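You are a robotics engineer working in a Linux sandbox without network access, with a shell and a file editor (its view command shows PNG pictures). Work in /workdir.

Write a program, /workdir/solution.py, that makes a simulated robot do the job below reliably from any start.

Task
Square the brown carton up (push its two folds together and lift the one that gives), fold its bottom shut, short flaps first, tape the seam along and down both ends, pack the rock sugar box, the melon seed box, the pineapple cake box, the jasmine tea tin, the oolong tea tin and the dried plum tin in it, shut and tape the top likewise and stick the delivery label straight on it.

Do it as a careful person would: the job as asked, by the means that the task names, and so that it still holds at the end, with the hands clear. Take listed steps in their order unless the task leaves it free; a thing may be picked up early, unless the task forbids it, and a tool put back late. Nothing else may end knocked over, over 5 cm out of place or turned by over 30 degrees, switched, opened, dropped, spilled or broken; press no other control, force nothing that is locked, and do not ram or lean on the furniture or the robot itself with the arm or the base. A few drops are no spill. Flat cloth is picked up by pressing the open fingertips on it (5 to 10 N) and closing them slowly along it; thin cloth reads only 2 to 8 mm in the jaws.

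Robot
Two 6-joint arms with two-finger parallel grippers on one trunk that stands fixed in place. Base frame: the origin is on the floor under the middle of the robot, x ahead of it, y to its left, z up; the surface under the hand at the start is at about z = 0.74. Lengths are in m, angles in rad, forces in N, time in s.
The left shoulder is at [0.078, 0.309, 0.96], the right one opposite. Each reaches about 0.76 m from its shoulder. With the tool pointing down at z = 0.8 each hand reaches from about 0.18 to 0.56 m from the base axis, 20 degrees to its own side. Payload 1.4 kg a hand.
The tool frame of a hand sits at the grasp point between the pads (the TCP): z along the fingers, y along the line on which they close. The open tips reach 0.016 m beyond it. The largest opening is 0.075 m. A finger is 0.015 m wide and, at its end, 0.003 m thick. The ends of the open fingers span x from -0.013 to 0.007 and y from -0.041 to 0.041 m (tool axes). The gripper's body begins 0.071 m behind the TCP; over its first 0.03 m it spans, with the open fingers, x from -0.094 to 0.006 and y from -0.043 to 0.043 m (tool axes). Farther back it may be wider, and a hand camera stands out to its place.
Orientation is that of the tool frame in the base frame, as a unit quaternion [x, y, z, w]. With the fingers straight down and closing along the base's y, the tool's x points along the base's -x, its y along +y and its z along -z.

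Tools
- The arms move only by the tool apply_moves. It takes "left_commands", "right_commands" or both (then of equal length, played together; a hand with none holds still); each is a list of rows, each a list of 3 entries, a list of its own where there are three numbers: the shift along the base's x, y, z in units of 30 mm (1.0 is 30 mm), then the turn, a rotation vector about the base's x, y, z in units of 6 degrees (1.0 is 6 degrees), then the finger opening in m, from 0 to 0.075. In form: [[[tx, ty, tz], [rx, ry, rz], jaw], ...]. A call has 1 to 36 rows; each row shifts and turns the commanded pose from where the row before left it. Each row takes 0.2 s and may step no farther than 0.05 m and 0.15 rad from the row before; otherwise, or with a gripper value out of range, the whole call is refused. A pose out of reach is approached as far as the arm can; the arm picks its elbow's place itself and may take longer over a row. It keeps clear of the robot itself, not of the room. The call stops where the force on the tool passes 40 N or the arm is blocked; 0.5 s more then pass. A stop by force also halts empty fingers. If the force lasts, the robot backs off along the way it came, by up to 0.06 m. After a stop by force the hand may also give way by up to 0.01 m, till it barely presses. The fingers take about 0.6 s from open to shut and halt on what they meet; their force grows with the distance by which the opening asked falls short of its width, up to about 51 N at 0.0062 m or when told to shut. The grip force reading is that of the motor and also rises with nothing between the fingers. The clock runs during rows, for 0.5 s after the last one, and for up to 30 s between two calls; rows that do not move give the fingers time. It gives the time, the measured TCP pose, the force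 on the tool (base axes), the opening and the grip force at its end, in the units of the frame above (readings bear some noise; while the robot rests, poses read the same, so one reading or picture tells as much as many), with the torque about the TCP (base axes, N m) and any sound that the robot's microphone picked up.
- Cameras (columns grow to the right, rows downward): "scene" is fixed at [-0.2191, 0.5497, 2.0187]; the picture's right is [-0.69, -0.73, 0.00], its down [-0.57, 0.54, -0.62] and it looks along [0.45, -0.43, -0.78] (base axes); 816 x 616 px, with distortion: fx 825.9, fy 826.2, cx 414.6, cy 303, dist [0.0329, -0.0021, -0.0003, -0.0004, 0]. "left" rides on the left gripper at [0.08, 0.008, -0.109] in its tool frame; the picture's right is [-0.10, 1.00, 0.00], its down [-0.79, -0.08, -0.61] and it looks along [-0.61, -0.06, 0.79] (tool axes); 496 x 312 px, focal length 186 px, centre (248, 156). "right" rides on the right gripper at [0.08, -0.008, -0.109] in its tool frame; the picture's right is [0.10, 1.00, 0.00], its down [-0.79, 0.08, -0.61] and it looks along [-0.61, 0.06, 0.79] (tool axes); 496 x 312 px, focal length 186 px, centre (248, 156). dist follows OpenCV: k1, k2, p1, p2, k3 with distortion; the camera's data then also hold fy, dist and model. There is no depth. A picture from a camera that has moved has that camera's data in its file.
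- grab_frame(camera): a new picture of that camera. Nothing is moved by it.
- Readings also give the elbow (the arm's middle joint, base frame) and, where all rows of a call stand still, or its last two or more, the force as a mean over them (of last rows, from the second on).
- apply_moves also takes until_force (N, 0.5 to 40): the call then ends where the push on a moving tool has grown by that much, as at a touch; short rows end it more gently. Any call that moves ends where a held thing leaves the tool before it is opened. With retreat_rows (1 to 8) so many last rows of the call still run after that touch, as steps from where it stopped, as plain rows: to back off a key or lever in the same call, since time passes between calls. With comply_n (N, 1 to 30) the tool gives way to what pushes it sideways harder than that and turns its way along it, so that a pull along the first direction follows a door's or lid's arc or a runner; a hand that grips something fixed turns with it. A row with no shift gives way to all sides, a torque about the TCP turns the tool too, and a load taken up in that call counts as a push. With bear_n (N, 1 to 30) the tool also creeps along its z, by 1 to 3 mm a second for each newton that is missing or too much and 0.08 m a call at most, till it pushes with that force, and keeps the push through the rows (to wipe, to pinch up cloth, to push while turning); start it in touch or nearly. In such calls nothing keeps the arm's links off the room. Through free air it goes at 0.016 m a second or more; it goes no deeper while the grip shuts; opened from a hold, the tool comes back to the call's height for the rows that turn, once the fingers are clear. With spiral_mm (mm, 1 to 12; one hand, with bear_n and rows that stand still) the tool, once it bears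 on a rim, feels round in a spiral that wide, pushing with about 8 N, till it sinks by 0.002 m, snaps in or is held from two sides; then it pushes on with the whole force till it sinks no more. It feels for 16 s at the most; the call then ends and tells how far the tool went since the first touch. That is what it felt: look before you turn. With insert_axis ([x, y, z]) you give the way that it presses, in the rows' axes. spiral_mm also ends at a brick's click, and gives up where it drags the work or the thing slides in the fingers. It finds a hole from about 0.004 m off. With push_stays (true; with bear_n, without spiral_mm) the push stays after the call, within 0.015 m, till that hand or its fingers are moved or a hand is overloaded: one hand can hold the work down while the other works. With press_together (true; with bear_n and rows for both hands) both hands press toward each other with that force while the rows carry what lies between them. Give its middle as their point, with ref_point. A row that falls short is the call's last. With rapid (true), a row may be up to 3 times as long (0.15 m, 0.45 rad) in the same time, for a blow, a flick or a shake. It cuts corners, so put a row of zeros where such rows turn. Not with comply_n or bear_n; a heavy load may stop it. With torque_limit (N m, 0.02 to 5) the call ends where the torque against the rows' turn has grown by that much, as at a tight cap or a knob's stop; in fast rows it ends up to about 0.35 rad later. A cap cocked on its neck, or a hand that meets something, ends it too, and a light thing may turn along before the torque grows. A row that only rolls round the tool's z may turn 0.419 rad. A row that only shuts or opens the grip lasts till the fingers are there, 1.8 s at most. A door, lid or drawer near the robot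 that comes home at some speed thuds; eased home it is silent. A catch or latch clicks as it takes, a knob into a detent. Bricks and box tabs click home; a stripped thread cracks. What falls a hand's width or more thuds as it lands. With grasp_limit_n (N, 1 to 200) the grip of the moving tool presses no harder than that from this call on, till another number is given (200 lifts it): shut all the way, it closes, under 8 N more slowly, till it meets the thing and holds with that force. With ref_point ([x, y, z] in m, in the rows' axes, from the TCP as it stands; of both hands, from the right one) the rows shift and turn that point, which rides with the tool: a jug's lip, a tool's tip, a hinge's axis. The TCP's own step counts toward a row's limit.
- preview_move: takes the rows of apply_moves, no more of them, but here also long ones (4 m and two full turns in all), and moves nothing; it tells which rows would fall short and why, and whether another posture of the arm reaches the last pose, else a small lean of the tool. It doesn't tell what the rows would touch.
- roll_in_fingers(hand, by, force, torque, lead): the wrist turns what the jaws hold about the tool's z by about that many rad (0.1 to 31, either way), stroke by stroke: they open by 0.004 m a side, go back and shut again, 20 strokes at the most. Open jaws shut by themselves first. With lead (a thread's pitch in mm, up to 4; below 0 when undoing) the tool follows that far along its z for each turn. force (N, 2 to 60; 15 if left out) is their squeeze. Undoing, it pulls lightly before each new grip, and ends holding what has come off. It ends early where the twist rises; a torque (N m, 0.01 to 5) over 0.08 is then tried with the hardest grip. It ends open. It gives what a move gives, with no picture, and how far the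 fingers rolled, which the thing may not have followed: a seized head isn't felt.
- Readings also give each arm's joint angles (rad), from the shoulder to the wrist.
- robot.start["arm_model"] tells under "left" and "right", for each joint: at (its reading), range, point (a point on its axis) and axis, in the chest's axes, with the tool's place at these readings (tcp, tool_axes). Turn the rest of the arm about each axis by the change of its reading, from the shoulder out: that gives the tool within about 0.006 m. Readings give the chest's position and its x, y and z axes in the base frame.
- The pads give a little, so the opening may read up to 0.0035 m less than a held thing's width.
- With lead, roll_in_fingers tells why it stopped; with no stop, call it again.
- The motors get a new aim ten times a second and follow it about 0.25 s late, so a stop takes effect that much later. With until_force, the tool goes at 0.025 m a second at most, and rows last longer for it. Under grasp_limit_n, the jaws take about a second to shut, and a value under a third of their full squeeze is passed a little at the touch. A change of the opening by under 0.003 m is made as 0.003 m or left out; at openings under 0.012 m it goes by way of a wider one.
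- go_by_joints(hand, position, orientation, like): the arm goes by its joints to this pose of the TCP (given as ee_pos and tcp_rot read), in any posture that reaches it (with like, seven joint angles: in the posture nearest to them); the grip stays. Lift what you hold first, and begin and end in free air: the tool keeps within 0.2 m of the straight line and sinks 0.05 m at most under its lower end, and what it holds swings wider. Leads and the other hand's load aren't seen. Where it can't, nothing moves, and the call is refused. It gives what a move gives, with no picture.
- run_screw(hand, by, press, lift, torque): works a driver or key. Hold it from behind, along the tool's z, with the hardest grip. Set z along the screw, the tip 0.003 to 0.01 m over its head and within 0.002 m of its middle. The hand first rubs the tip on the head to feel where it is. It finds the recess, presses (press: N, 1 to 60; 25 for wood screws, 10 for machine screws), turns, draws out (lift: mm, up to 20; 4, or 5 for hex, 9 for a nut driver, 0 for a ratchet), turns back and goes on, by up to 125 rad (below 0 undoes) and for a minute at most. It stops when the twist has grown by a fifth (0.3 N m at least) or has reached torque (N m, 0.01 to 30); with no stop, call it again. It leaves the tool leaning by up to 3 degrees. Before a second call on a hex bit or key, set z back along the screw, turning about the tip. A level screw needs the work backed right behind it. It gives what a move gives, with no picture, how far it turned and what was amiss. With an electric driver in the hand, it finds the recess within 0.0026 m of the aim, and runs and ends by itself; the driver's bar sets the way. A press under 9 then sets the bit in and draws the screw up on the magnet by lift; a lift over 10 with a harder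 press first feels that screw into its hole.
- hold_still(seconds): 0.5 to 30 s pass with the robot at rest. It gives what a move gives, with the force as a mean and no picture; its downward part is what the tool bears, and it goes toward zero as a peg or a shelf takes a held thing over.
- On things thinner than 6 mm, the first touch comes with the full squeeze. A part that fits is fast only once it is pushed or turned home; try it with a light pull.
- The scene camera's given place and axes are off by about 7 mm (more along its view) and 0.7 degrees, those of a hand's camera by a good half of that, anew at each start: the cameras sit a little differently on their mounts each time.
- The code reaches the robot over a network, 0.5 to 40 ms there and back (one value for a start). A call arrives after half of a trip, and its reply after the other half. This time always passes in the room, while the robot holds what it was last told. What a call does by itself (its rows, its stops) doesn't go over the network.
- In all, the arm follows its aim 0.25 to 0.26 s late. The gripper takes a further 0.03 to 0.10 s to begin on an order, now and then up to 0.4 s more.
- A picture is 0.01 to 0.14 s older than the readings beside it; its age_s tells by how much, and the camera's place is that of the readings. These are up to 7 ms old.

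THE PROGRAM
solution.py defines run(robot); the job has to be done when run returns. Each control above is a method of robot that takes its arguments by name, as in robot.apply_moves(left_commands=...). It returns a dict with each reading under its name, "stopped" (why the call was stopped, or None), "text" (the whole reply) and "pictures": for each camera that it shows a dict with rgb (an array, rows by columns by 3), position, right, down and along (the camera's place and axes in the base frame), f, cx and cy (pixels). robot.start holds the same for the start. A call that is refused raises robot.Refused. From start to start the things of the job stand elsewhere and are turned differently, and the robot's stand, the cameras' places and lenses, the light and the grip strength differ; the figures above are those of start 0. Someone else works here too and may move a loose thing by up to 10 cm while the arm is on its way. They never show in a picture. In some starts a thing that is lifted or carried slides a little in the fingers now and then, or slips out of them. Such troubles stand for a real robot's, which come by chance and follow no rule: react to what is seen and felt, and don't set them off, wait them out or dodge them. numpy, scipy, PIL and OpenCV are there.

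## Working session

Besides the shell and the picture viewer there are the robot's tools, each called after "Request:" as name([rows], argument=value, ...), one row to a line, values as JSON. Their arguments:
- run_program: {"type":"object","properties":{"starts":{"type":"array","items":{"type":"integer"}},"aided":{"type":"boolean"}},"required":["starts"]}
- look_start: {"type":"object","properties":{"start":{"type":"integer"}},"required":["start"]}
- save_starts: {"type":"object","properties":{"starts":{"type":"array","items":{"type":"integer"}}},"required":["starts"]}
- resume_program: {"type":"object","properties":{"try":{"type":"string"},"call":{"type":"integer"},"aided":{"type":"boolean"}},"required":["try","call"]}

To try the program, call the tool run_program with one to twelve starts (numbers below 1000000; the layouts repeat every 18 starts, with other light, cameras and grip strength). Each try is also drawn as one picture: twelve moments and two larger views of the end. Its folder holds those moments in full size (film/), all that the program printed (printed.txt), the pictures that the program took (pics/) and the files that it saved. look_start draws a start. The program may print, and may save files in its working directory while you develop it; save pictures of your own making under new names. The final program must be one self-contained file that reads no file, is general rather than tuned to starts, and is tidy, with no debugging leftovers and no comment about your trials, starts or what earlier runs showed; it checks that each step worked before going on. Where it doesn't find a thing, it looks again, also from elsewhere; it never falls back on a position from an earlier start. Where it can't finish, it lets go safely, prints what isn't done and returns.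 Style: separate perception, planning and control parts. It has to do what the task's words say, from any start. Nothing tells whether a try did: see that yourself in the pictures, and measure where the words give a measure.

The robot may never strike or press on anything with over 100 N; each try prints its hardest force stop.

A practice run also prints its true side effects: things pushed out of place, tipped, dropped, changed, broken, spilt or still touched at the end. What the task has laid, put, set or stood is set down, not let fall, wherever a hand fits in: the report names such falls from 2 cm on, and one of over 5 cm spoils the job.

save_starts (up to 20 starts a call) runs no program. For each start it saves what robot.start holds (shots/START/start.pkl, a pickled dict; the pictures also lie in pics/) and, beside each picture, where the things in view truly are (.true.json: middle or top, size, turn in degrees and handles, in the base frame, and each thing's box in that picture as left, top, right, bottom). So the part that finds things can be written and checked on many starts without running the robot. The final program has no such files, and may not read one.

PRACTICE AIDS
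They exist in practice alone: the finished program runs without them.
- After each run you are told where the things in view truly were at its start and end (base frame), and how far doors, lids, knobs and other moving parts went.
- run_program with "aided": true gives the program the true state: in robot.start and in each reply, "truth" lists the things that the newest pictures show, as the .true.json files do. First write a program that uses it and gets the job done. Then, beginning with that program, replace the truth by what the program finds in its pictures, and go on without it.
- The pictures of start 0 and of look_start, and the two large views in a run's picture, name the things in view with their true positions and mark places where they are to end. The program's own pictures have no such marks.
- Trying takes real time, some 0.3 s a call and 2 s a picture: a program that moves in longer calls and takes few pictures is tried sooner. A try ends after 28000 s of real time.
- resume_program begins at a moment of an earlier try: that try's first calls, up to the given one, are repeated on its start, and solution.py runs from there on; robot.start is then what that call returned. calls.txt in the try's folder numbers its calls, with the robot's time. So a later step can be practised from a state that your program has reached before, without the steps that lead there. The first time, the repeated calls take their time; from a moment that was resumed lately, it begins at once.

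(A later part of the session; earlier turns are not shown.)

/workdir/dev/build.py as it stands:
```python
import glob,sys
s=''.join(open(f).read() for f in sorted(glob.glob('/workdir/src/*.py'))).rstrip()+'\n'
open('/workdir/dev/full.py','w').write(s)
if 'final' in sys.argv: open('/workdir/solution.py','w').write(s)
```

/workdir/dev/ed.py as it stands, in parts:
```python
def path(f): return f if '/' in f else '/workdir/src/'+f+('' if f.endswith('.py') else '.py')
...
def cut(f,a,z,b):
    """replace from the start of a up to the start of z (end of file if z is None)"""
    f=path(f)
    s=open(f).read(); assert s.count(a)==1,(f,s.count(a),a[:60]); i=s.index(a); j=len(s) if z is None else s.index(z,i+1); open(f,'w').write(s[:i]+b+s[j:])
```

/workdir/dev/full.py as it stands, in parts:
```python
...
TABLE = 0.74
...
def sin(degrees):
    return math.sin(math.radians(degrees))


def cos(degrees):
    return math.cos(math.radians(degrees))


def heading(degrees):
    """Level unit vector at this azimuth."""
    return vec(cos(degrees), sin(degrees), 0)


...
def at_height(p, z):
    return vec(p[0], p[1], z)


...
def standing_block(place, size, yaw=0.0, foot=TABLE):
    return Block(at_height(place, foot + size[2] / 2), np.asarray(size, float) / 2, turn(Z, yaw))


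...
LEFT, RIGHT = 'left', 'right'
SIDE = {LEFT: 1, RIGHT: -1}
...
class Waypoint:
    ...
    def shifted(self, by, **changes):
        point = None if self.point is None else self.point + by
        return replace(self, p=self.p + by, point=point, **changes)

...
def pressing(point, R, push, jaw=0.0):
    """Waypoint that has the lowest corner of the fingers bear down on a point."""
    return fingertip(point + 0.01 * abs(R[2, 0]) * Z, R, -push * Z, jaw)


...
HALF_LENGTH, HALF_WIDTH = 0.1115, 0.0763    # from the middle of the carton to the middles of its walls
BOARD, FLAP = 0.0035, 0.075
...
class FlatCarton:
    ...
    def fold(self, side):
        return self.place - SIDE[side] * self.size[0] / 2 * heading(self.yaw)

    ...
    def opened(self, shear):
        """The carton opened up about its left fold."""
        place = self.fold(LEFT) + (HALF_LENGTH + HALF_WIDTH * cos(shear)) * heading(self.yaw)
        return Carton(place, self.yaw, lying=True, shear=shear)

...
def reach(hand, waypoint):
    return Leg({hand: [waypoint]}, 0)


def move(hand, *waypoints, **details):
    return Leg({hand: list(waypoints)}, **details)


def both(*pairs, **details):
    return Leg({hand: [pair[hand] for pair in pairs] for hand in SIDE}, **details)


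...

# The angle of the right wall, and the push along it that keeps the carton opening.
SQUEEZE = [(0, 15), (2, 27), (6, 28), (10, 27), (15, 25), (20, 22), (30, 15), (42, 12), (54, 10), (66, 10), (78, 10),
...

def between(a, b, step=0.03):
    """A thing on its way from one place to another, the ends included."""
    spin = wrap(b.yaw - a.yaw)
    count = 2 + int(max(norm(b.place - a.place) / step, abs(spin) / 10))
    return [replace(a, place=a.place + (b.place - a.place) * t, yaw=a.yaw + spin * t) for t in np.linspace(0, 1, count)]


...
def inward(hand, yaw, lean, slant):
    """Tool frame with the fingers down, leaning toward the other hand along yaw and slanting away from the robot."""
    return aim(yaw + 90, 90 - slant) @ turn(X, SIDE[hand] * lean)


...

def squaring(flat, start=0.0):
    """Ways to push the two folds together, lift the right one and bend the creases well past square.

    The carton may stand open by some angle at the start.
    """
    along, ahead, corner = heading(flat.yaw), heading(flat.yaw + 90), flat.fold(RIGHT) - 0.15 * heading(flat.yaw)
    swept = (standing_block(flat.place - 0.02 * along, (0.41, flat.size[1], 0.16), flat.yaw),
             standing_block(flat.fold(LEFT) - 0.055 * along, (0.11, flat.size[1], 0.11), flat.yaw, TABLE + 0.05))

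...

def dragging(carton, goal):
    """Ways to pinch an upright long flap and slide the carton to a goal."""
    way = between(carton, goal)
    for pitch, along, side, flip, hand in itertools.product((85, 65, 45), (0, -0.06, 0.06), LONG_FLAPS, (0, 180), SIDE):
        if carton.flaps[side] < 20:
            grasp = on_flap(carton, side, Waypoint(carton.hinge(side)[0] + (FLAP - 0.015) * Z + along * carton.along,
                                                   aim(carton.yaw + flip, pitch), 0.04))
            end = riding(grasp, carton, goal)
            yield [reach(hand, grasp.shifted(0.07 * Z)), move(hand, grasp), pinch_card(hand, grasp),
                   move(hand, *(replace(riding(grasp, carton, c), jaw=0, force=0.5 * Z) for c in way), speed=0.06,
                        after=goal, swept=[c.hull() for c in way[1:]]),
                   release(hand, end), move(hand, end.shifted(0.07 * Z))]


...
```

```bash
cd /workdir && for s in 19 20 21 24 25 23 26 27; do echo "== $s"; cut -c1-200 runs/080_start$s/log.txt | head -24; done
```

```text
== 19
0 survey call 33 cpu 17 cart(-3,-1,1) gun(-3,2,1) feed(-2,1,1) rock(-3,-0,-1) melo(-3,1,-0) pine(-3,-0,-1) jasm(-3,1,0) oolo(-2,1,0) drie(-2,-0,0)
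   4 [ 391 -116  742] y-95 t0 sh2 B 0 -1 0 0 T 0 -0 0 0 l e[-2 -2  0] F[-3  2 -4] r e[ 3 -4 -4] F[ 1  2 -2]
   saw [ 386 -117  740] y-95 sh0  | true [ 391 -116  742] y-95 t0 sh2 B 0 -1 0 0 T 0 -0 0 0
   4 [ 391 -111  743] y-97 t1 sh87 B 0 -1 0 0 T 0 0 0 0 l e[-1  0  2] F[ 1 -2 -4] r e[-10 -18   7] F[  2   3 -14]
   at leg 5 of 10 [ 391 -111  742] y-97 t0 sh86 B 0 -1 0 0 T 0 0 0 0 [ 2.  7. 34.] 0.0
Trying again: left hand out of reach, approached as far as the arm can: row 21 (row 21: the arm would meet the other arm.
   recover at call 53 [ 391 -111  742] y-97 t0 sh86 B 0 -1 0 0 T 0 0 0 0
Trying again: the carton is not to be seen as it should be.
   recover at call 68 [397 -67 742] y-99 t0 sh38 B 0 -0 0 0 T 0 0 0 0
TROUBLE in 1 the carton is not to be seen as it should be | inspect:2368 < recover:2456 call 81
== 20
0 survey call 33 cpu 17 cart(-5,1,-0) gun(-8,3,-1) feed(-6,2,-1) rock(-2,5,-1) melo(-4,2,-0) pine(-6,1,-1) jasm(-1,3,0) oolo(-4,1,0) drie(-3,2,0)
   4 [ 398 -262  742] y-79 t0 sh2 B 0 -1 0 0 T 0 -1 0 0 l e[0 1 1] F[-1  0 -6] r e[13 -9  2] F[-4  1 -5]
   saw [ 394 -258  740] y-79 sh0  | true [ 397 -262  742] y-79 t0 sh2 B 0 -0 0 0 T 0 -1 0 0
   4 [ 389 -257  743] y-83 t1 sh99 B 0 -0 0 0 T 0 -1 0 0 l e[-1  1  3] F[ 0 -2 -3] r e[-14  -6 -11] F[ 0  3 -6]
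   at leg 7 of 10 [381 -98 742] y-94 t0 sh30 B 0 -0 0 0 T 0 -1 0 0 [-18.  27. -60.] [-10.   8. -10.] 0.0 0.0
Trying again: the left hand is not where it should be.
   recover at call 55 [381 -98 742] y-94 t0 sh30 B 0 -0 0 0 T 0 -1 0 0
Trying again: the carton is not to be seen as it should be.
   recover at call 71 [381 -98 742] y-94 t0 sh29 B 0 -0 0 0 T 1 -0 0 0
TROUBLE in 1 the carton is not to be seen as it should be | inspect:2368 < recover:2456 call 86
== 21
0 survey call 33 cpu 17 cart(-1,-5,1) gun(-2,-3,-0) feed(-1,-3,0) rock(-1,-2,-0) melo(-1,-3,0) pine(-1,-3,0) jasm(-0,-3,0) oolo(-0,-4,0) drie(-0,-3,0)
   4 [ 401 -244  744] y-86 t2 sh98 B 0 -0 2 0 T 0 -1 0 0 l e[-4  0  3] F[ 2 -4 -5] r e[-14 -10 -10] F[ 0  5 -5]
   7 [ 398 -176  742] y-95 t0 sh92 B 2 -0 1 0 T 0 -1 0 0 l e[ 7 -5 10] F[-1  1 -8] r e[-10   2  -8] F[ 0  1 -1]
   at leg 8 of 10 [ 398 -176  742] y-95 t0 sh112 B 1 -0 1 0 T 0 -1 0 0 [ 17. -14.  35.] [-6. 12. -9.] 0.0 0.0
Trying again: the left hand is not where it should be.
   recover at call 45 [ 398 -176  742] y-95 t0 sh112 B 1 -0 1 0 T 0 -1 0 0
   saw [ 396 -176  742] y-95 sh55 -1 3 2 -4 | true [ 399 -172  742] y-95 t0 sh55 B 1 1 1 0 T 0 -0 0 0
Trying again: no way to square the carton up.
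   recover at call 61 [ 399 -172  742] y-95 t0 sh55 B 1 1 1 0 T 0 -0 0 0
   saw [ 397 -176  742] y-95 sh55 -1 2 -0 -3 | true [ 399 -172  742] y-95 t0 sh55 B 1 1 1 0 T 0 -0 0 0
TROUBLE in 1 no way to square the carton up | manoeuvre:2349 < square_up:2512 call 70
== 24
0 survey call 33 cpu 17 cart(-3,-3,-0) gun(-6,3,-1) feed(-2,-2,-1) rock(-2,2,-1) melo(-2,0,-0) pine(-1,-1,0) jasm(-3,1,0) oolo(-2,-3,0) drie(-1,-0,0)
   4 [ 402 -185  742] y-81 t0 sh2 B 0 -1 0 0 T 0 -1 0 0 l e[ 3  3 -2] F[-2  1 -5] r e[ 4 -3 -3] F[-3  0 -3]
   saw [ 398 -187  740] y-81 sh0  | true [ 402 -185  742] y-81 t0 sh2 B 0 -0 0 0 T 0 -1 0 0
   4 [ 401 -178  744] y-84 t1 sh96 B 0 -0 0 0 T 0 -1 0 0 l e[-4  2 -1] F[ 1 -4 -5] r e[-11 -11  -9] F[-1  2 -3]
   at leg 7 of 10 [394 -49 742] y-94 t0 sh33 B 0 -0 0 0 T 0 -1 0 0 [-21.  28. -57.] [-11.   5. -13.] 0.0 0.0
Trying again: the left hand is not where it should be.
   recover at call 54 [394 -49 742] y-94 t0 sh33 B 0 -0 0 0 T 0 -1 0 0
Trying again: the carton is not to be seen as it should be.
   recover at call 70 [394 -49 742] y-94 t0 sh32 B 0 -0 0 0 T 0 -0 0 0
TROUBLE in 1 the carton is not to be seen as it should be | inspect:2368 < recover:2456 call 83
== 25
0 survey call 33 cpu 17 cart(2,2,-0) gun(2,4,1) feed(0,4,-0) rock(1,4,0) melo(1,3,0) pine(-1,3,-0) jasm(1,4,0) oolo(1,3,0) drie(0,4,0)
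   at leg 4 of 10 [ 390 -240  742] y-55 t0 sh2 B 0 -0 0 0 T 0 -1 0 -0 [-5.  3.  4.] [ 100. -131. -138.] 0.0 0.0
Trying again: stopped in row 16 (right hand): the arm was blocked.
   recover at call 41 [ 390 -240  742] y-55 t0 sh2 B 0 -0 0 0 T 0 -1 0 -0
   saw [ 373 -210  740] y-56 sh0  | true [ 372 -213  742] y-57 t0 sh2 B 0 -0 0 0 T 0 -1 0 -0
   4 [ 399 -226  742] y-90 t0 sh2 B 0 0 0 0 T 0 -1 0 -0 l e[18  1  0] F[ 0 -2 -4] r e[-12  10   2] F[-4  0 -4]
   saw [ 400 -224  740] y-88 sh0  | true [ 399 -227  742] y-90 t0 sh2 B 0 0 0 0 T 0 -1 0 -0
   at leg 4 of 10 [ 382 -236  745] y-99 t1 sh108 B 0 0 1 0 T 0 -1 0 -0 [-1. -1. -0.] [-40.   5. -21.] 0.0 0.0
Trying again: the right hand is not where it should be.
   recover at call 76 [ 382 -236  745] y-99 t1 sh108 B 0 0 1 0 T 0 -1 0 -0
   saw [ 388 -186  742] y-109 sh60 1 -0 -2 0 | true [ 387 -189  742] y-109 t0 sh58 B 0 0 1 0 T 0 -0 0 0
TROUBLE in 1 no way to square the carton up | manoeuvre:2349 < square_up:2512 call 92
== 23
0 survey call 33 cpu 17 cart(1,-1,1) gun(0,2,1) feed(-1,3,1) rock(-2,0,0) melo(-4,4,1) pine(-2,2,1) jasm(-2,2,0) oolo(-1,2,0) drie(-1,1,0)
   4 [ 401 -224  742] y-89 t0 sh2 B 0 -0 0 0 T 0 -0 0 -0 l e[ 5  4 -2] F[-4  1 -6] r e[ 0 -4  1] F[-1  0 -5]
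   saw [ 402 -224  740] y-87 sh0  | true [ 401 -224  742] y-89 t0 sh2 B 0 -0 0 0 T 0 -0 0 -0
   4 [ 397 -218  743] y-92 t1 sh98 B 0 -0 0 0 T 0 -0 0 -0 l e[-5  2 -2] F[ 1 -2 -3] r e[-15  -5 -11] F[ 0  5 -2]
   7 [ 392 -213  742] y-92 t0 sh134 B 0 -0 0 0 T 0 -0 0 -0 l e[ -7  18 -33] F[-1  0 -1] r e[-10   8  -7] F[ 0 -1  0]
   8 [ 392 -212  742] y-92 t0 sh135 B -0 -0 0 0 T -0 -0 0 -0 l e[-4 -5  2] F[ 0  2 -6] r e[-3 14 -8] F[0 0 0]
   9 [ 392 -215  742] y-92 t0 sh92 B -0 -0 0 0 T -0 -0 0 -0 l e[0 2 1] F[ 2 -2  1]
   saw [ 392 -216  742] y-92 sh92 -0 -2 0 -1 | true [ 392 -215  742] y-92 t0 sh92 B -0 -0 0 0 T -0 -0 0 -0
1 square_up call 63 cpu 4 [ 392 -215  742] y-92 t0 sh92 B -0 -0 0 0 T -0 -0 0 -0
   4 [ 311 -210  867] y-86 t90 sh84 B -0 -0 0 0 T -0 -0 0 -0 l e[-5 -6  3] F[ 1 -8  0] r e[2 6 0] F[0 7 0]
   saw [ 313 -209  866] y-86 sh83 -1 -1 -1 -1 | true [ 311 -210  866] y-86 t90 sh84 B -0 -0 0 0 T -0 -0 1 0
2 stand_up call 79 cpu 1 [ 311 -210  866] y-86 t90 sh84 B -0 -0 0 0 T -0 -0 1 0
   6 [ 312 -209  866] y-86 t90 sh86 B -0 136 -1 0 T -0 -0 1 0 r e[-8 -7 -2] F[ 1 -2 -3]
   7 [ 312 -209  866] y-86 t90 sh87 B -0 81 -1 0 T -0 -0 1 0 r e[-2  2 -1] F[ 1 -1  0]
   saw [ 312 -211  866] y-86 sh88 -3 81 -2 -2 | true [ 312 -209  866] y-86 t90 sh87 B -0 81 -1 0 T -0 -0 -0 0
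   at leg 6 of 11 [ 314 -209  866] y-87 t90 sh88 B 81 81 -2 0 T -0 -0 -0 0 [-12.  -1.  43.] 0.0
Trying again: the left hand is not where it should be.
   recover at call 105 [ 314 -209  866] y-87 t90 sh88 B 81 81 -2 0 T -0 -0 -0 0
   saw [ 313 -210  866] y-87 sh88 100 80 -2 -1 | true [ 313 -209  866] y-87 t90 sh88 B 45 81 -1 0 T -0 -0 -1 0
3 fold_short_flaps call 119 cpu 2 [ 313 -209  866] y-87 t90 sh88 B 45 81 -1 0 T -0 -0 -1 0
   3 [ 376 -218  867] y-42 t90 sh87 B 45 81 -2 0 T -0 -0 -0 0 l e[-2  3  0] F[0 2 0]
   saw [ 376 -217  866] y-43 sh88 95 81 1 -1 | true [ 376 -218  866] y-43 t90 sh87 B 45 81 -2 0 T -0 -0 -0 0
   4 [ 373 -221  866] y-43 t90 sh88 B 45 95 -1 -1 T -0 -0 -0 0 r e[-4  2 -4] F[ 0 -2 -1]
   at leg 5 of 10 [ 389 -253  855] y-26 t72 sh87 B 46 95 -1 7 T -0 -0 -0 0 [-14. -34.  59.] 0.0209
== 26
0 survey call 33 cpu 16 cart(-1,0,1) gun(-1,2,0) feed(-1,3,-0) rock(-1,4,0) melo(-1,4,0) pine(-1,3,-0) jasm(-0,2,0) oolo(-1,3,0) drie(-2,3,0)
   4 [ 386 -286  742] y-86 t0 sh2 B 0 -0 0 0 T 0 -1 0 0 l e[ 6  7 -3] F[-2 -2 -6] r e[ 6 -7  1] F[-4  1 -6]
   saw [ 386 -287  740] y-84 sh0  | true [ 386 -286  742] y-86 t0 sh2 B 0 -0 0 0 T 0 -1 0 0
   4 [ 380 -285  743] y-89 t1 sh98 B 0 -0 1 0 T 0 -1 0 0 l e[-2  4 -1] F[ 1 -4 -4] r e[-15  -9 -12] F[ 1  4 -6]
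   7 [ 374 -263  742] y-91 t0 sh126 B 0 -0 1 0 T 0 -1 0 0 l e[  1  15 -20] F[ 0  1 -4] r e[-13   7 -12] F[-1  0 -1]
   8 [ 375 -270  742] y-90 t0 sh135 B 0 -0 1 0 T 0 -1 0 0 l e[-5 -8  3] F[ 0  2 -6] r e[ -7  14 -10] F[0 0 0]
   9 [ 376 -274  742] y-90 t0 sh92 B 0 -0 1 0 T -0 -1 0 0 l e[-1  1  3] F[ 2 -3  1]
   saw [ 375 -273  742] y-90 sh92 -1 -0 -1 -0 | true [ 376 -274  742] y-90 t0 sh92 B 0 -0 1 0 T -0 -0 0 0
1 square_up call 63 cpu 6 [ 376 -274  742] y-90 t0 sh92 B 0 -0 1 0 T -0 -0 0 0
   4 [ 295 -274  866] y-87 t90 sh88 B 0 -0 1 0 T -0 -0 0 0 l e[-3 -3  3] F[ 1 -8  1] r e[3 5 3] F[ 0  7 -1]
   saw [ 292 -273  866] y-87 sh89 -2 -0 2 -3 | true [ 295 -274  866] y-87 t90 sh88 B 0 -0 1 0 T -0 -0 0 0
2 stand_up call 77 cpu 1 [ 295 -274  866] y-87 t90 sh88 B 0 -0 1 0 T -0 -0 0 0
   3 [ 369 -318  867] y-85 t90 sh88 B 0 -0 1 0 T -0 -0 0 0 l e[-3 -6  7] F[ 1 -5  0] r e[-1  0  0] F[0 4 0]
   saw [ 364 -312  866] y-87 sh89 -3 0 1 -2 | true [ 365 -312  866] y-87 t90 sh88 B 0 0 1 0 T -0 -0 0 0
   3 [ 383 -184  867] y-82 t90 sh89 B 0 0 1 0 T -0 -0 0 0 l e[  4 -10  10] F[ 0 -3 -1] r e[ 2 -5 -1] F[-2  5  0]
   saw [ 377 -177  866] y-83 sh89 -2 -1 2 -3 | true [ 379 -180  866] y-83 t90 sh89 B 0 0 1 0 T -0 -0 0 0
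   6 [ 375 -179  866] y-82 t90 sh88 B 0 141 1 0 T -0 -0 -0 0 r e[-10 -13  -4] F[ 1 -2 -2]
   7 [ 375 -179  866] y-82 t90 sh88 B 0 84 1 0 T -0 -0 -0 0 r e[-2  1 -1] F[1 0 1]
   saw [ 373 -177  866] y-82 sh88 -2 85 2 -2 | true [ 375 -179  866] y-82 t90 sh88 B 0 84 1 0 T -0 -0 -0 0
   at leg 6 of 11 [ 377 -179  866] y-83 t90 sh88 B 81 84 0 0 T -0 -0 -0 0 [-12.  -2.  43.] 0.0
Trying again: the left hand is not where it should be.
   recover at call 123 [ 377 -179  866] y-83 t90 sh88 B 81 84 0 0 T -0 -0 -0 0
   saw [ 373 -176  866] y-83 sh88 110 84 2 -3 | true [ 376 -179  866] y-83 t90 sh88 B 45 84 0 0 T -0 -0 -1 0
3 fold_short_flaps call 137 cpu 122 [ 376 -179  866] y-83 t90 sh88 B 45 84 0 0 T -0 -0 -1 0
== 27
0 survey call 33 cpu 18 cart(-4,2,-0) gun(-4,1,-0) feed(-5,3,0) rock(-3,5,-0) pine(-3,4,-0) jasm(-3,4,0) drie(-3,4,0) melo(-3,4,0) oolo(-4,4,0)
   4 [ 386 -210  742] y-86 t0 sh2 B 0 -0 0 0 T 0 -0 0 0 l e[ 3  4 -2] F[-4  0 -7] r e[ 3 -6 -3] F[-2  1 -4]
   saw [ 382 -209  740] y-86 sh0  | true [ 386 -210  742] y-86 t0 sh2 B 0 -0 0 0 T 0 -0 0 0
   4 [ 388 -203  743] y-88 t1 sh89 B 0 -0 0 0 T 0 -0 0 0 l e[-3  2 -2] F[ 0  0 -5] r e[ -6 -15   7] F[  2   2 -14]
   7 [ 388 -203  742] y-88 t0 sh116 B 0 -0 0 0 T 0 -0 0 0 l e[-2  9 -8] F[ 0 -1 -5] r e[-5 10  7] F[ 3 -3 -8]
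   8 [ 388 -205  742] y-88 t0 sh135 B 0 -0 0 0 T 0 -0 0 0 l e[-6 -6  1] F[ 0  2 -6] r e[-4 10 -7] F[0 0 0]
   9 [ 388 -206  742] y-88 t0 sh92 B 0 -0 0 0 T 0 -0 0 0 l e[1 1 4] F[ 0 -1  0]
   saw [ 384 -205  742] y-87 sh92 -0 1 0 0 | true [ 388 -206  742] y-88 t0 sh92 B -0 -0 0 0 T 0 -0 0 0
1 square_up call 63 cpu 3 [ 388 -206  742] y-88 t0 sh92 B -0 -0 0 0 T 0 -0 0 0
   4 [ 304 -210  866] y-86 t90 sh90 B -0 -0 0 0 T -0 -0 0 0 l e[ 1 -3  1] F[ 1 -8  1] r e[1 5 5] F[ 0  7 -1]
   saw [ 299 -209  866] y-86 sh89 -1 1 1 -1 | true [ 303 -210  866] y-86 t90 sh90 B -0 -0 0 0 T -0 -0 0 0
2 stand_up call 77 cpu 1 [ 303 -210  866] y-86 t90 sh90 B -0 -0 0 0 T -0 -0 0 0
   6 [ 302 -209  866] y-85 t90 sh87 B -0 138 -1 0 T -0 -0 -1 0 r e[-8 -7 -2] F[ 1 -2 -2]
   7 [ 302 -209  866] y-86 t90 sh87 B -0 82 -1 0 T -0 -0 -1 0 r e[0 0 0] F[ 1 -1  0]
   saw [ 298 -208  866] y-86 sh88 -1 81 -1 -0 | true [ 302 -209  866] y-86 t90 sh87 B -0 82 -1 0 T -0 -0 -1 0
   at leg 6 of 11 [ 304 -209  866] y-86 t90 sh88 B 82 82 -2 0 T -0 -0 -0 0 [-14.  -2.  43.] 0.0
Trying again: the left hand is not where it should be.
   recover at call 103 [ 304 -209  866] y-86 t90 sh88 B 82 82 -2 0 T -0 -0 -0 0
   saw [ 299 -208  866] y-86 sh88 77 80 -2 -1 | true [ 303 -209  866] y-86 t90 sh88 B 46 82 -2 0 T -0 -0 -0 0
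3 fold_short_flaps call 117 cpu 2 [ 303 -209  866] y-86 t90 sh88 B 46 82 -2 0 T -0 -0 -0 0
   3 [ 384 -233  866] y-46 t90 sh87 B 46 82 -1 0 T -0 -0 -0 0 l e[ 5 -1  7] F[ 3 -4 -1] r e[-3 -2  1] F[-2  3  0]
   saw [ 378 -231  866] y-47 sh88 75 80 -1 -4 | true [ 383 -233  866] y-46 t90 sh87 B 46 82 -1 0 T -0 -0 -1 0
   4 [ 379 -236  867] y-47 t90 sh88 B 45 92 -1 -3 T -0 -0 -1 0 r e[-3 -1 -1] F[-1  0 -1]
   at leg 5 of 10 [ 393 -272  855] y-31 t73 sh87 B 47 92 -1 7 T -0 -0 -1 0 [-13. -30.  56.] 0.0235
```

```bash
cd /workdir && cat src/b_arm.py; cat dev/h.py
```

```text
# ======================================================================================
# Models: the arms
# ======================================================================================

LEFT, RIGHT = 'left', 'right'
SIDE = {LEFT: 1, RIGHT: -1}
OTHER = {LEFT: RIGHT, RIGHT: LEFT}
OPEN = 0.075
TIP = vec(-0.003, 0, 0.016)                 # end of the fingers, in the tool frame
GRIPPING_PITCH = 54                         # from here on the fingers press with their rubber ends
CAMERA = vec(0.08, 0, -0.109)
WRIST_TO_TCP = vec(0.044, 0, 0.1664)
UPPER_ARM, FOREARM, WRIST_LINK = 0.264, vec(0.245, 0, 0.06), 0.074
FLANGE = np.array([[0, 0, 1], [0, 1, 0], [-1, 0, 0.0]])
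JOINT_MIN = vec(-2.583, -1.536, 0.035, -1.536, 0.17, -2.059)   # joint 5 is kept off its singular ends
JOINT_MAX = vec(3.019, 2.059, 3.054, 1.536, 2.97, 2.059)
STIFFNESS = vec(80, 80, 80, 10, 10, 10)     # N m per radian
HEAD = Block(vec(-0.005, 0, 1.495), vec(0.07, 0.105, 0.05), np.eye(3))
TRUNK = Block(vec(0, 0, 0.86), vec(0.15, 0.4, 0.04), np.eye(3))
MAST = Block(vec(-0.03, 0, 1.2), vec(0.03, 0.03, 0.3), np.eye(3))


def arm_base(hand):
    return vec(0.06, 0.3 * SIDE[hand], 0.96)


def ideal_chain(hand, q):
    """Joint places, joint axes, the axes of the forearm and the pose of the tool, as the robot reckons them."""
    s = SIDE[hand]
    A1 = from_rotvec(-s * q[0] * Z)
    A2 = A1 @ from_rotvec(q[1] * Y)
    A3 = A2 @ from_rotvec((q[2] - math.pi / 2) * Y)
    A4 = A3 @ from_rotvec(q[3] * Y)
    A5 = A4 @ from_rotvec(s * (q[4] - math.pi / 2) * Z)
    R = A5 @ from_rotvec(-s * q[5] * X) @ FLANGE
    shoulder = arm_base(hand) + 0.02 * A1[:, 0]
    elbow = shoulder + UPPER_ARM * A2[:, 2]
    bend = elbow + A3 @ FOREARM
    wrist = bend + WRIST_LINK * A4[:, 0]
    places = np.array([arm_base(hand), shoulder, elbow, bend, wrist, wrist])
    axes = np.array([-s * Z, A1[:, 1], A1[:, 1], A1[:, 1], s * A4[:, 2], -s * A5[:, 0]])
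    return places, axes, A3, wrist + R @ WRIST_TO_TCP, R


def ideal_pose(hand, q):
    return ideal_chain(hand, q)[3:]


def ideal_joints(hand, p, R):
    """Joint angles for a tool pose, and how much farther the arm could stretch."""
    s = SIDE[hand]
    w = p - R @ WRIST_TO_TCP - arm_base(hand)
    swing = math.atan2(w[1], w[0])
    A = from_rotvec(swing * Z)
    z = A.T @ R[:, 2]
    yaw = math.asin(min(1, max(-1, z[1])))
    pitch = math.atan2(-z[2], z[0])
    if pitch < -math.pi / 2:
        pitch += 2 * math.pi
    out = math.hypot(w[0], w[1]) - 0.02 - WRIST_LINK * math.cos(pitch)
    up = w[2] + WRIST_LINK * math.sin(pitch)
    span, lower = math.hypot(out, up), math.hypot(FOREARM[0], FOREARM[2])
    fold = math.acos(min(1, max(-1, (span ** 2 - UPPER_ARM ** 2 - lower ** 2) / (2 * UPPER_ARM * lower))))
    q2 = math.atan2(out, up) - math.atan2(lower * math.sin(fold), UPPER_ARM + lower * math.cos(fold))
    q3 = fold + math.atan2(FOREARM[2], FOREARM[0])
    B = (A @ from_rotvec(pitch * Y) @ from_rotvec(yaw * Z)).T @ R @ FLANGE.T
    q = vec(-s * swing, q2, q3, pitch - q2 - q3 + math.pi / 2, math.pi / 2 + s * yaw,
            -s * math.atan2(B[2, 1], B[1, 1]))
    return q, UPPER_ARM + lower - span


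def joint_room(q):
    return min((q - JOINT_MIN).min(), (JOINT_MAX - q).min())


def sag(q):
    """How far the joints give under the arm's own weight without the motors reading it."""
    wrist = 1.1 * math.sin(q[1] + q[2] + q[3])
    elbow = wrist + 4.9 * math.sin(q[1] + q[2] - 0.24)
    return vec(0, 0.0014 * (elbow + 9 * math.sin(q[1])), 0.0014 * elbow, 0.0096 * wrist, 0, 0)


FINGER_BALLS = np.array([[-0.003, 0.001, 0.012, 0.004], [-0.007, 0.003, -0.002, 0.007], [-0.003, 0.005, -0.022, 0.009],
                         [-0.025, 0.005, -0.016, 0.009], [-0.005, 0.009, -0.042, 0.011], [-0.03, 0.008, -0.038, 0.012],
                         [-0.055, 0.008, -0.037, 0.011]]
                        + [[x, 0.012, -0.06, 0.013] for x in (-0.005, -0.031, -0.057, -0.083)])
PALM_BALLS = np.array([[x, y, -0.088, 0.02] for x in (-0.076, -0.044, -0.012) for y in (-0.024, 0, 0.024)]
                      + [[-0.044, 0, -0.125, 0.034], [*CAMERA, 0.02], [0.045, 0, -0.125, 0.012],
                         [0.015, 0, -0.135, 0.012]])
TIP_BALLS, BOTH_FINGERS = 6, 2 * len(FINGER_BALLS)
FINGER_CORNERS = np.array([[x, y, 0.016] for x in (-0.013, 0.007) for y in (0, 0.003)]
                          + [[0.007, 0, -0.07], [0.007, 0.025, -0.07], [0.007, 0.025, -0.05], [-0.065, 0, -0.035],
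                             [-0.065, 0.02, -0.05]])


def hand_balls(jaw):
    """The gripper as balls (x, y, z, radius) in the tool frame, the TIP_BALLS of the fingers' ends first."""
    finger = FINGER_BALLS + vec(0, jaw / 2, 0, 0)
    return np.vstack([np.stack([finger, finger * vec(1, -1, 1, 1)], axis=1).reshape(-1, 4), PALM_BALLS])


class Arm:
    """An arm as it truly stands, in terms of the joint angles that its motors read.

    Its errors are six joint offsets and the shift of the tool in a middling posture.
    """

    def __init__(self, hand, errors=(0,) * 9):
        self.hand, self.offsets, self.shift = hand, vec(*errors[:6]), NONE
        middling = vec(0.38, 0.15 * SIDE[hand], 0.82)
        self.shift = middling + errors[6:9] - self.pose(ideal_joints(hand, middling, aim(0, 90))[0])[0]

    def chain(self, q):
        places, axes, forearm, p, R = ideal_chain(self.hand, q + self.offsets + sag(q))
        return places + self.shift, axes, forearm, p + self.shift, R

    def pose(self, q):
        return self.chain(q)[3:]

    def joints(self, p, R):
        """Joint angles for a tool pose, and the room left to the nearest limit (below 0: out of reach)."""
        q, stretch = ideal_joints(self.hand, p - self.shift, R)
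        q = q - self.offsets - sag(q - self.offsets)
        return q, min(joint_room(q), 10 * stretch)

    def aims(self, waypoint, load=None):
        """The joint aims that make the soft arm hold a waypoint, and the room left to their limits."""
        q, room = self.joints(waypoint.p, waypoint.R)
        pushes = [(waypoint.force, waypoint.p if waypoint.point is None else waypoint.point)]
        if load is not None:
            pushes.append((load.weight * Z, waypoint.p + waypoint.R @ load.centre))
        elif not waypoint.force.any() and not waypoint.torque.any():
            return q, room
        places, axes = self.chain(q)[:2]
        moments = sum(np.cross(point - places, force) for force, point in pushes) + waypoint.torque
        q = q + (axes * moments).sum(axis=1) / STIFFNESS
        return q, min(room, joint_room(q))

    def balls(self, q, jaw, load=None):
        """The gripper, what it holds and the links, as balls in the base frame."""
        (_, shoulder, elbow, bend, wrist, _), axes, forearm, p, R = self.chain(q)
        tool = hand_balls(jaw) if load is None else np.vstack([hand_balls(jaw), load.balls])
        root = elbow + FOREARM[2] * forearm[:, 2]
        links = [[*(wrist + out * SIDE[self.hand] * axes[4]), 0.033] for out in (0, 0.045, 0.077)] + [[*bend, 0.045]]
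        links += [[*(root + (bend - root) * t), 0.038] for t in (0.8, 0.6, 0.4, 0.2)] + [[*(root + elbow) / 2, 0.06]]
        links += [[*(shoulder + (elbow - shoulder) * t), 0.045] for t in (0.75, 0.5, 0.25)] + [[*shoulder, 0.06]]
        return np.vstack([np.column_stack([p + tool[:, :3] @ R.T, tool[:, 3]]), links])


@dataclass
class Load:
    """What a hand holds: its weight, centre of mass and balls, in the tool frame."""
    weight: float
    centre: np.ndarray
    balls: np.ndarray


@dataclass
class Waypoint:
    """Where the tool is to be, and the force (at a point) and torque that it is to exert there."""
    p: np.ndarray
    R: np.ndarray
    jaw: float = 0.0
    force: np.ndarray = field(default_factory=NONE.copy)
    point: np.ndarray = None
    torque: np.ndarray = field(default_factory=NONE.copy)

    def shifted(self, by, **changes):
        point = None if self.point is None else self.point + by
        return replace(self, p=self.p + by, point=point, **changes)

    def turned(self, Q, pivot, **changes):
        point = None if self.point is None else pivot + Q @ (self.point - pivot)
        return replace(self, p=pivot + Q @ (self.p - pivot), R=Q @ self.R, point=point, **changes)


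def fingertip(point, R, force=NONE, jaw=0.0):
    """Waypoint that has the end of the fingers at a point."""
    return Waypoint(point - R @ TIP, R, jaw, force, point)


def pressing(point, R, push, jaw=0.0):
    """Waypoint that has the lowest corner of the fingers bear down on a point."""
    return fingertip(point + 0.01 * abs(R[2, 0]) * Z, R, -push * Z, jaw)


"""experiment harness on top of full.py"""
import sys,pickle,time
sys.path.insert(0,'/workdir/dev')
from full import *
import full
np.set_printoptions(precision=3,suppress=True,linewidth=170)
class Rec:
    def __init__(s,robot,n=0,truth=None):
        s._r=robot; s.n=n; s.start=robot.start; s.Refused=robot.Refused; s.T=truth or {}; s._note(robot.start)
    def _note(s,r):
        for t in r.get('truth',[]): s.T[t['name']]=t
    def __getattr__(s,k):
        f=getattr(s._r,k)
        def g(**a):
            s.n+=1; r=f(**a); s._note(r); return r
        return g
def state(a,names='FBF BBF LBF RBF LW'):
    t=a.robot.T; s=''
    for k,v in t.items():
        if k.startswith('brown carton ') and 'now' in v:
            n=''.join(w[0] for w in k.split()[2:]).upper()
            if n in names.split(): s+=f" {n}={v['now']:.0f}"
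    c=t['brown carton']; return f"{c['centre']} yaw {c['yaw']} tilt {c['tilt']}{s}"
def save(a,name,**v):
    d=dict(n=a.robot.n,T=a.robot.T,command=a.command,load=a.load,arm=a.arm,v=v)
    pickle.dump(d,open(name+'.pkl','wb')); print('CHECKPOINT',name,'call',a.robot.n)
def load(robot,path):
    d=pickle.load(open('/workdir/runs/'+path+'.pkl','rb')); a=Arms(Rec(robot,d['n'],d['T'])); a.command=d['command']; a.load=d['load']; a.arm=d.get('arm',a.arm)
    return a,type('V',(),d['v'])
def space(a,hand,blocks=()): return Space(a.arm[hand],blocks,a.balls(OTHER[hand]),a.load[hand])
def travel(a,hand,w,blocks=()):
    q1,room=a.arm[hand].joints(w.p,w.R)
    if room<0: raise Trouble(f'unreachable {q1}')
    a.by_joints(hand,plan_travel(space(a,hand,blocks),a.joints(hand),q1,w.jaw),w.jaw)
def park(a,hand,blocks=(),jaw=OPEN): travel(a,hand,Waypoint(*a.arm[hand].pose(PARKED),jaw),blocks)
def grab(a,c): return a.picture(c)
def things(a):
    return [standing_block(t['centre'],t['size'],t['yaw']) for k,t in a.robot.T.items() if k.endswith((' box',' tin'))]
def wsave(w,name,**v):
    a=w.arms; d={k:x for k,x in w.__dict__.items() if k not in('arms','eyes','v')}
    pickle.dump(dict(n=a.robot.n,T=a.robot.T,command=a.command,load=a.load,cal=w.eyes.calibration,gains=w.eyes.gains,d=d,v=v),open(name+'.pkl','wb')); print('CHECKPOINT',name,'call',a.robot.n)
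def wload(robot,path,cls=None):
    d=pickle.load(open('/workdir/runs/'+path+'.pkl','rb')); cls=cls or getattr(full,'Job',Workplace); w=cls.__new__(cls)
    w.arms=Arms(Rec(robot,d['n'],d['T'])); w.eyes=Eyes(w.arms); w.eyes.adopt(d['cal']); w.eyes.gains=d['gains']; w.arms.command=d['command']; w.arms.load=d['load']; w.__dict__.update(d['d']); w.v=type('V',(),d['v'])
    return w
def fake(things,cal=None,table=None,fixtures=None,q=None):
    """offline workplace with arms at given joints"""
    class R: pass
    r=R(); r.start={}; q=q or {h:PARKED for h in SIDE}
    for h in SIDE:
        p,M=ideal_pose(h,q[h]); r.start.update({h+'_ee_pos':p,h+'_tcp_rot':Rotation.from_matrix(M).as_quat(),h+'_joint angles':np.insert(q[h],2,0),h+'_width':OPEN})
    w=Job.__new__(Job); w.arms=Arms(r); w.eyes=Eyes(w.arms); w.eyes.adopt(cal or Calibration()); w.things=dict(things); w.table=table; w.fixtures=fixtures if fixtures is not None else table.blocks(); w.parked=q; w.packed=[]
    return w
def oload(path):
    d=pickle.load(open('/workdir/runs/'+path+'.pkl','rb')); w=fake(d['d']['things'],d['cal'],d['d']['table'],q=d['d']['parked']); w.__dict__.update(d['d']); w.T=d['T']; return w
def why(space,w,fingers=True):
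    q,room=space.arm.joints(w.p,w.R); b=space.arm.balls(q,w.jaw,space.load)[0 if fingers else TIP_BALLS:-4]
    g=box_distance((b[None,:,:3]-space.middles[:,None])@space.axes,space.halves[:,None],space.rounds)-b[:,3]; i,j=np.unravel_index(g.argmin(),g.shape)
    return f'room {room:.2f} q {np.degrees(q).round()} clr {space.clearance(q,w.jaw,fingers):.3f} block {space.middles[i]} {g.min():.3f} ball {j-len(b)} table {(b[:,2]-b[:,3]).min()-TABLE:.3f}'
import traceback
def watch(w):
    """keep every view with the things as then believed"""
    w.eyes.seen=[]; shoot=w.eyes.shoot
    def sh(c):
        s=shoot(c); v=w.eyes.calibration.view(s)
        w.eyes.seen.append((w.arms.robot.n,c,replace(v,rgb=v.rgb.astype(np.float16)),dict(w.things),dict(w.arms.robot.T))); del w.eyes.seen[:-24]; return s
    w.eyes.shoot=sh
def dump(w): pickle.dump(w.eyes.seen,open('views.pkl','wb'))
def views(run):
    return [(n,c,replace(v,rgb=v.rgb.astype(np.float32)),th,T) for n,c,v,th,T in pickle.load(open(f'/workdir/runs/{run}/views.pkl','rb'))]
def session(robot,path,body):
    w=wload(robot,path); watch(w)
    try: body(w,w.arms)
    except Trouble as e: print('TROUBLE',e,'|',' < '.join(f'{f.name}:{f.lineno}' for f in traceback.extract_tb(e.__traceback__)[:0:-1]),'call',w.arms.robot.n)
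    finally: dump(w)
def diag(P,legs,carton,lim=0.5):
    balls,work=dict(P.resting),blocks_of([carton])
    for i,leg in enumerate(legs):
        later=work if leg.after is None else blocks_of([leg.after]); bad={}
        if leg.swept and P.room_for(*leg.swept)/0.02<lim: print(' leg',i,'swept',round(P.room_for(*leg.swept),3))
        for k,ws in enumerate(zip(*leg.chains.values())):
            for h,w in zip(leg.chains,ws):
                s=Space(P.arms[h],P.blocks+work*(leg.speed==0),balls[OTHER[h]],P.loads[h],work if later is work else ())
                q=s.arm.joints(w.p,w.R)[0]; qa,room=s.arm.aims(w,s.load); b=balls[h]=s.arm.balls(q,w.jaw,s.load); c=s.clearance(q,w.jaw,leg.speed==0)
                if room/0.3<min(lim,bad.get(h+'q',(9,))[0]): bad[h+'q']=(room/0.3,f'#{k} q {np.degrees(q).round()} aim {np.degrees(qa).round()}')
                if c/0.02<min(lim,bad.get(h+'c',(9,))[0]):
                    b=b[:-4]; g=box_distance((b[None,:,:3]-s.middles[:,None])@s.axes,s.halves[:,None],s.rounds)-b[:,3]; m=np.unravel_index(np.abs(g-c).argmin(),g.shape)
                    o=np.linalg.norm(b[:,None,:3]-s.others[:,:3],axis=-1)-b[:,3:]-s.others[:,3]
                    bad[h+'c']=(c/0.02,f'#{k} '+(f'block {m[0]} {s.middles[m[0]].round(2)} ball {m[1]}/{len(b)}' if abs(g[m]-c)<1e-9 else f'other arm {np.unravel_index(o.argmin(),o.shape)}'.replace('np.int64','') if abs(o.min()-c)<1e-9 else f'table/self ball {(b[:,2]-b[:,3]).argmin()}'))
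        for k,(v,t) in bad.items(): print(f' leg {i} {k} {v:.2f} {t}')
        work=later
```

```bash
cd /workdir && cat dev/ed.py dev/t1.py dev/t3.py && python3 - <<'E'
import sys; sys.path.insert(0,'dev')
from ed import *
cut('f1_carton','# The angle of the right wall','def between','''# The angle of the right wall, and the pushes on its fold, inward and down, that take it there.
SQUEEZE = [(0, 15, 0), (2, 27, 0.5), (6, 28, 1.7), (10, 27, 2.7), (15, 25, 4), (20, 22, 5), (30, 14, 5), (42, 11, 6),
           (54, 8, 6.5), (66, 6.5, 8), (78, 5, 10), (90, 3, 12), (100, 1.2, 12)]
OVERBEND = [(110, 0, 10), (122, 0, 8), (130, 0, 7), (137, 0, 7)]


''')
cut('f1_carton','def squaring','def dragging','''def astride(flat, offset, R, angle, push, bear):
    """The open right hand astride the right fold: one fingertip bears on the top wall, the other pushes from outside."""
    along, wall, jaw = heading(flat.yaw), 2 * HALF_WIDTH, 0.04
    foot = flat.fold(RIGHT) - 0.149 * along + offset * heading(flat.yaw + 90)
    top = BOARD + wall * sin(angle)
    up = max(0.002, top - jaw * R[2, 1])
    out = max(wall * cos(angle) - (top - up) * (R[:, 2] @ along) / R[2, 2], up * cos(angle) / sin(max(angle, 45)))
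    outer = foot + (out + BOARD / 2) * along + up * Z
    return replace(pressing(outer + jaw / 2 * R[:, 1], R, 0, jaw), force=-push * along - bear * Z,
                   point=at_height(outer + jaw * R[:, 1], outer[2]))


def squaring(flat, start=0.0):
    """Ways to push the two folds together, lift the right one and bend the creases well past square.

    The carton may stand open by some angle at the start.
    """
    along, ahead = heading(flat.yaw), heading(flat.yaw + 90)
    swept = (standing_block(flat.place - 0.02 * along, (0.41, flat.size[1], 0.16), flat.yaw),
             standing_block(flat.fold(LEFT) - 0.055 * along, (0.11, flat.size[1], 0.11), flat.yaw, TABLE + 0.05))
    for offset, slant in itertools.product((0, -0.03, 0.03), (12, 22, 32)):
        def right(angle, push=0.0, bear=0.0):
            return astride(flat, offset, inward(RIGHT, flat.yaw, 22, slant + min(angle, 90) / 18), angle, push, bear)

        def left(angle, push=0.0):
            R = inward(LEFT, flat.yaw, np.interp(angle, [30, 90], [32, 42]), max(10, slant - 10))
            return replace(pressing(flat.fold(LEFT) - 0.008 * along + offset * ahead, R, 0),
                           force=0.85 * push * along - (3 + push / 3) * Z * (push > 0))

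        def squeezing(angle, push, bear):
            return {LEFT: left(angle, push), RIGHT: right(angle, push, bear)}

        beside = {LEFT: left(start).shifted(0.008 * Z), RIGHT: right(start).shifted(0.012 * along + start / 4000 * Z)}
        yield [*(reach(hand, beside[hand].shifted(0.07 * Z)) for hand in SIDE),
               both(beside, exact=True, swept=swept),
               both(squeezing(start, 3, min(2, start)), rows=4),
               both(*(squeezing(*stage) for stage in SQUEEZE if stage[0] >= start), rows=4, after=flat.opened(100)),
               move(LEFT, *(left(100).shifted(up * Z - out * along) for up, out in ((0.004, 0), (0.05, 0.035), (0.19, 0.06)))),
               move(RIGHT, *(right(*stage) for stage in OVERBEND), rows=4, hold=12, after=flat.opened(135)),
               move(RIGHT, right(125, 0, 4), right(110, 0, 3), right(100, 0, 2), right(93),
                    right(93).shifted(0.06 * Z + 0.03 * along), rows=3, after=flat.opened(90))]


''')
E
python3 dev/build.py; cd dev; export OMP_NUM_THREADS=1; for s in 19 20 21 23 24 25 26 27; do python3 dry.py 080_start$s/0 square_up; done
```

```text
def path(f): return f if '/' in f else '/workdir/src/'+f+('' if f.endswith('.py') else '.py')
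def sub(f,a,b):
    f=path(f)
    s=open(f).read(); assert s.count(a)==1,(f,s.count(a),a[:60]); open(f,'w').write(s.replace(a,b))
def cut(f,a,z,b):
    """replace from the start of a up to the start of z (end of file if z is None)"""
    f=path(f)
    s=open(f).read(); assert s.count(a)==1,(f,s.count(a),a[:60]); i=s.index(a); j=len(s) if z is None else s.index(z,i+1); open(f,'w').write(s[:i]+b+s[j:])
from off import *
# kinematic maps, empty table
w=world(3); w.things={'gun':Gun(vec(0.5,-1.2,TABLE),0)}; w.fixtures=[]; P=planner(w)
def chart(name,make,work,yaws):
    print(name); t0=time.time()
    for x in np.arange(0.54,0.27,-0.04):
        print(f'{x:.2f}',' | '.join(''.join((lambda r:'.' if r<=0 else str(min(9,int(10*r))))(P.choose(*work(make(vec(x,y,TABLE),yaw)),0,0.9)[1]) for y in np.arange(0.04,-0.37,-0.04)) for yaw in yaws))
    print('yaws',yaws,'y 0.04..-0.36',round(time.time()-t0))
if __name__=='__main__':
    chart('squaring',FlatCarton,lambda c:(squaring(c),c),(-105,-90,-75,-60))
    chart('sliding',FlatCarton,lambda c:(sliding(c,c),c),(-114,-90,-75,-53))
    L=lambda p,y:Carton(p,y,True,shear=80)
    chart('standing',L,lambda c:(standing_up(c,c),c),(-105,-90,-75,-60))
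from t1 import *
def D(n,o,c,lim=0.45):
    print(n,c.place[:2],c.yaw); o=list(o); b=P.choose(o,c,-3)[0]; print(' option',[i for i,x in enumerate(o) if x is b]); diag(P,b,c,lim)
if __name__=='__main__':
  c=Carton(vec(0.38,-0.22,TABLE),-85,shear=85); D('L',folding_short(c,LEFT,135),c)
  P.loads=dict(left=None,right=TAPING_GRIP.load())
  for x,y,yaw,t in ((0.44,-0.15,-55,1),(0.42,-0.22,-55,1),(0.42,-0.15,-68,1),(0.38,-0.12,-58,1)):
    c=Carton(vec(x,y,TABLE),yaw,taped=t).with_flaps(left=88,right=88,near=45,far=45); D('tape',taping(c,TAPING_GRIP),c,0.3)
080_start19/0 move carton@.38,-.23,-113=.6; square carton up@.39,-.19,-85=.5 | n 2 cpu 2
080_start20/0 move carton@.44,-.32,-70=.9; square carton up@.39,-.33,-85=.8 | n 2 cpu 6
080_start21/0 move carton@.41,-.32,-82=.9; square carton up@.39,-.33,-85=.5 | n 2 cpu 4
080_start23/0 move carton@.43,-.30,-97=1.0; square carton up@.39,-.30,-85=.5 | n 2 cpu 4
080_start24/0 move carton@.47,-.28,-71=1.0; square carton up@.39,-.25,-85=.5 | n 2 cpu 2
080_start25/0 move carton@.44,-.31,-53=.0; TROUBLE no way to move the carton in square_up manoeuvre < move_to | n 2 cpu 5
080_start26/0 move carton@.48,-.34,-75=.2; square carton up@.45,-.34,-85=.5 | n 2 cpu 14
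080_start27/0 move carton@.43,-.28,-92=1.0; square carton up@.36,-.28,-85=.6 | n 2 cpu 3
```

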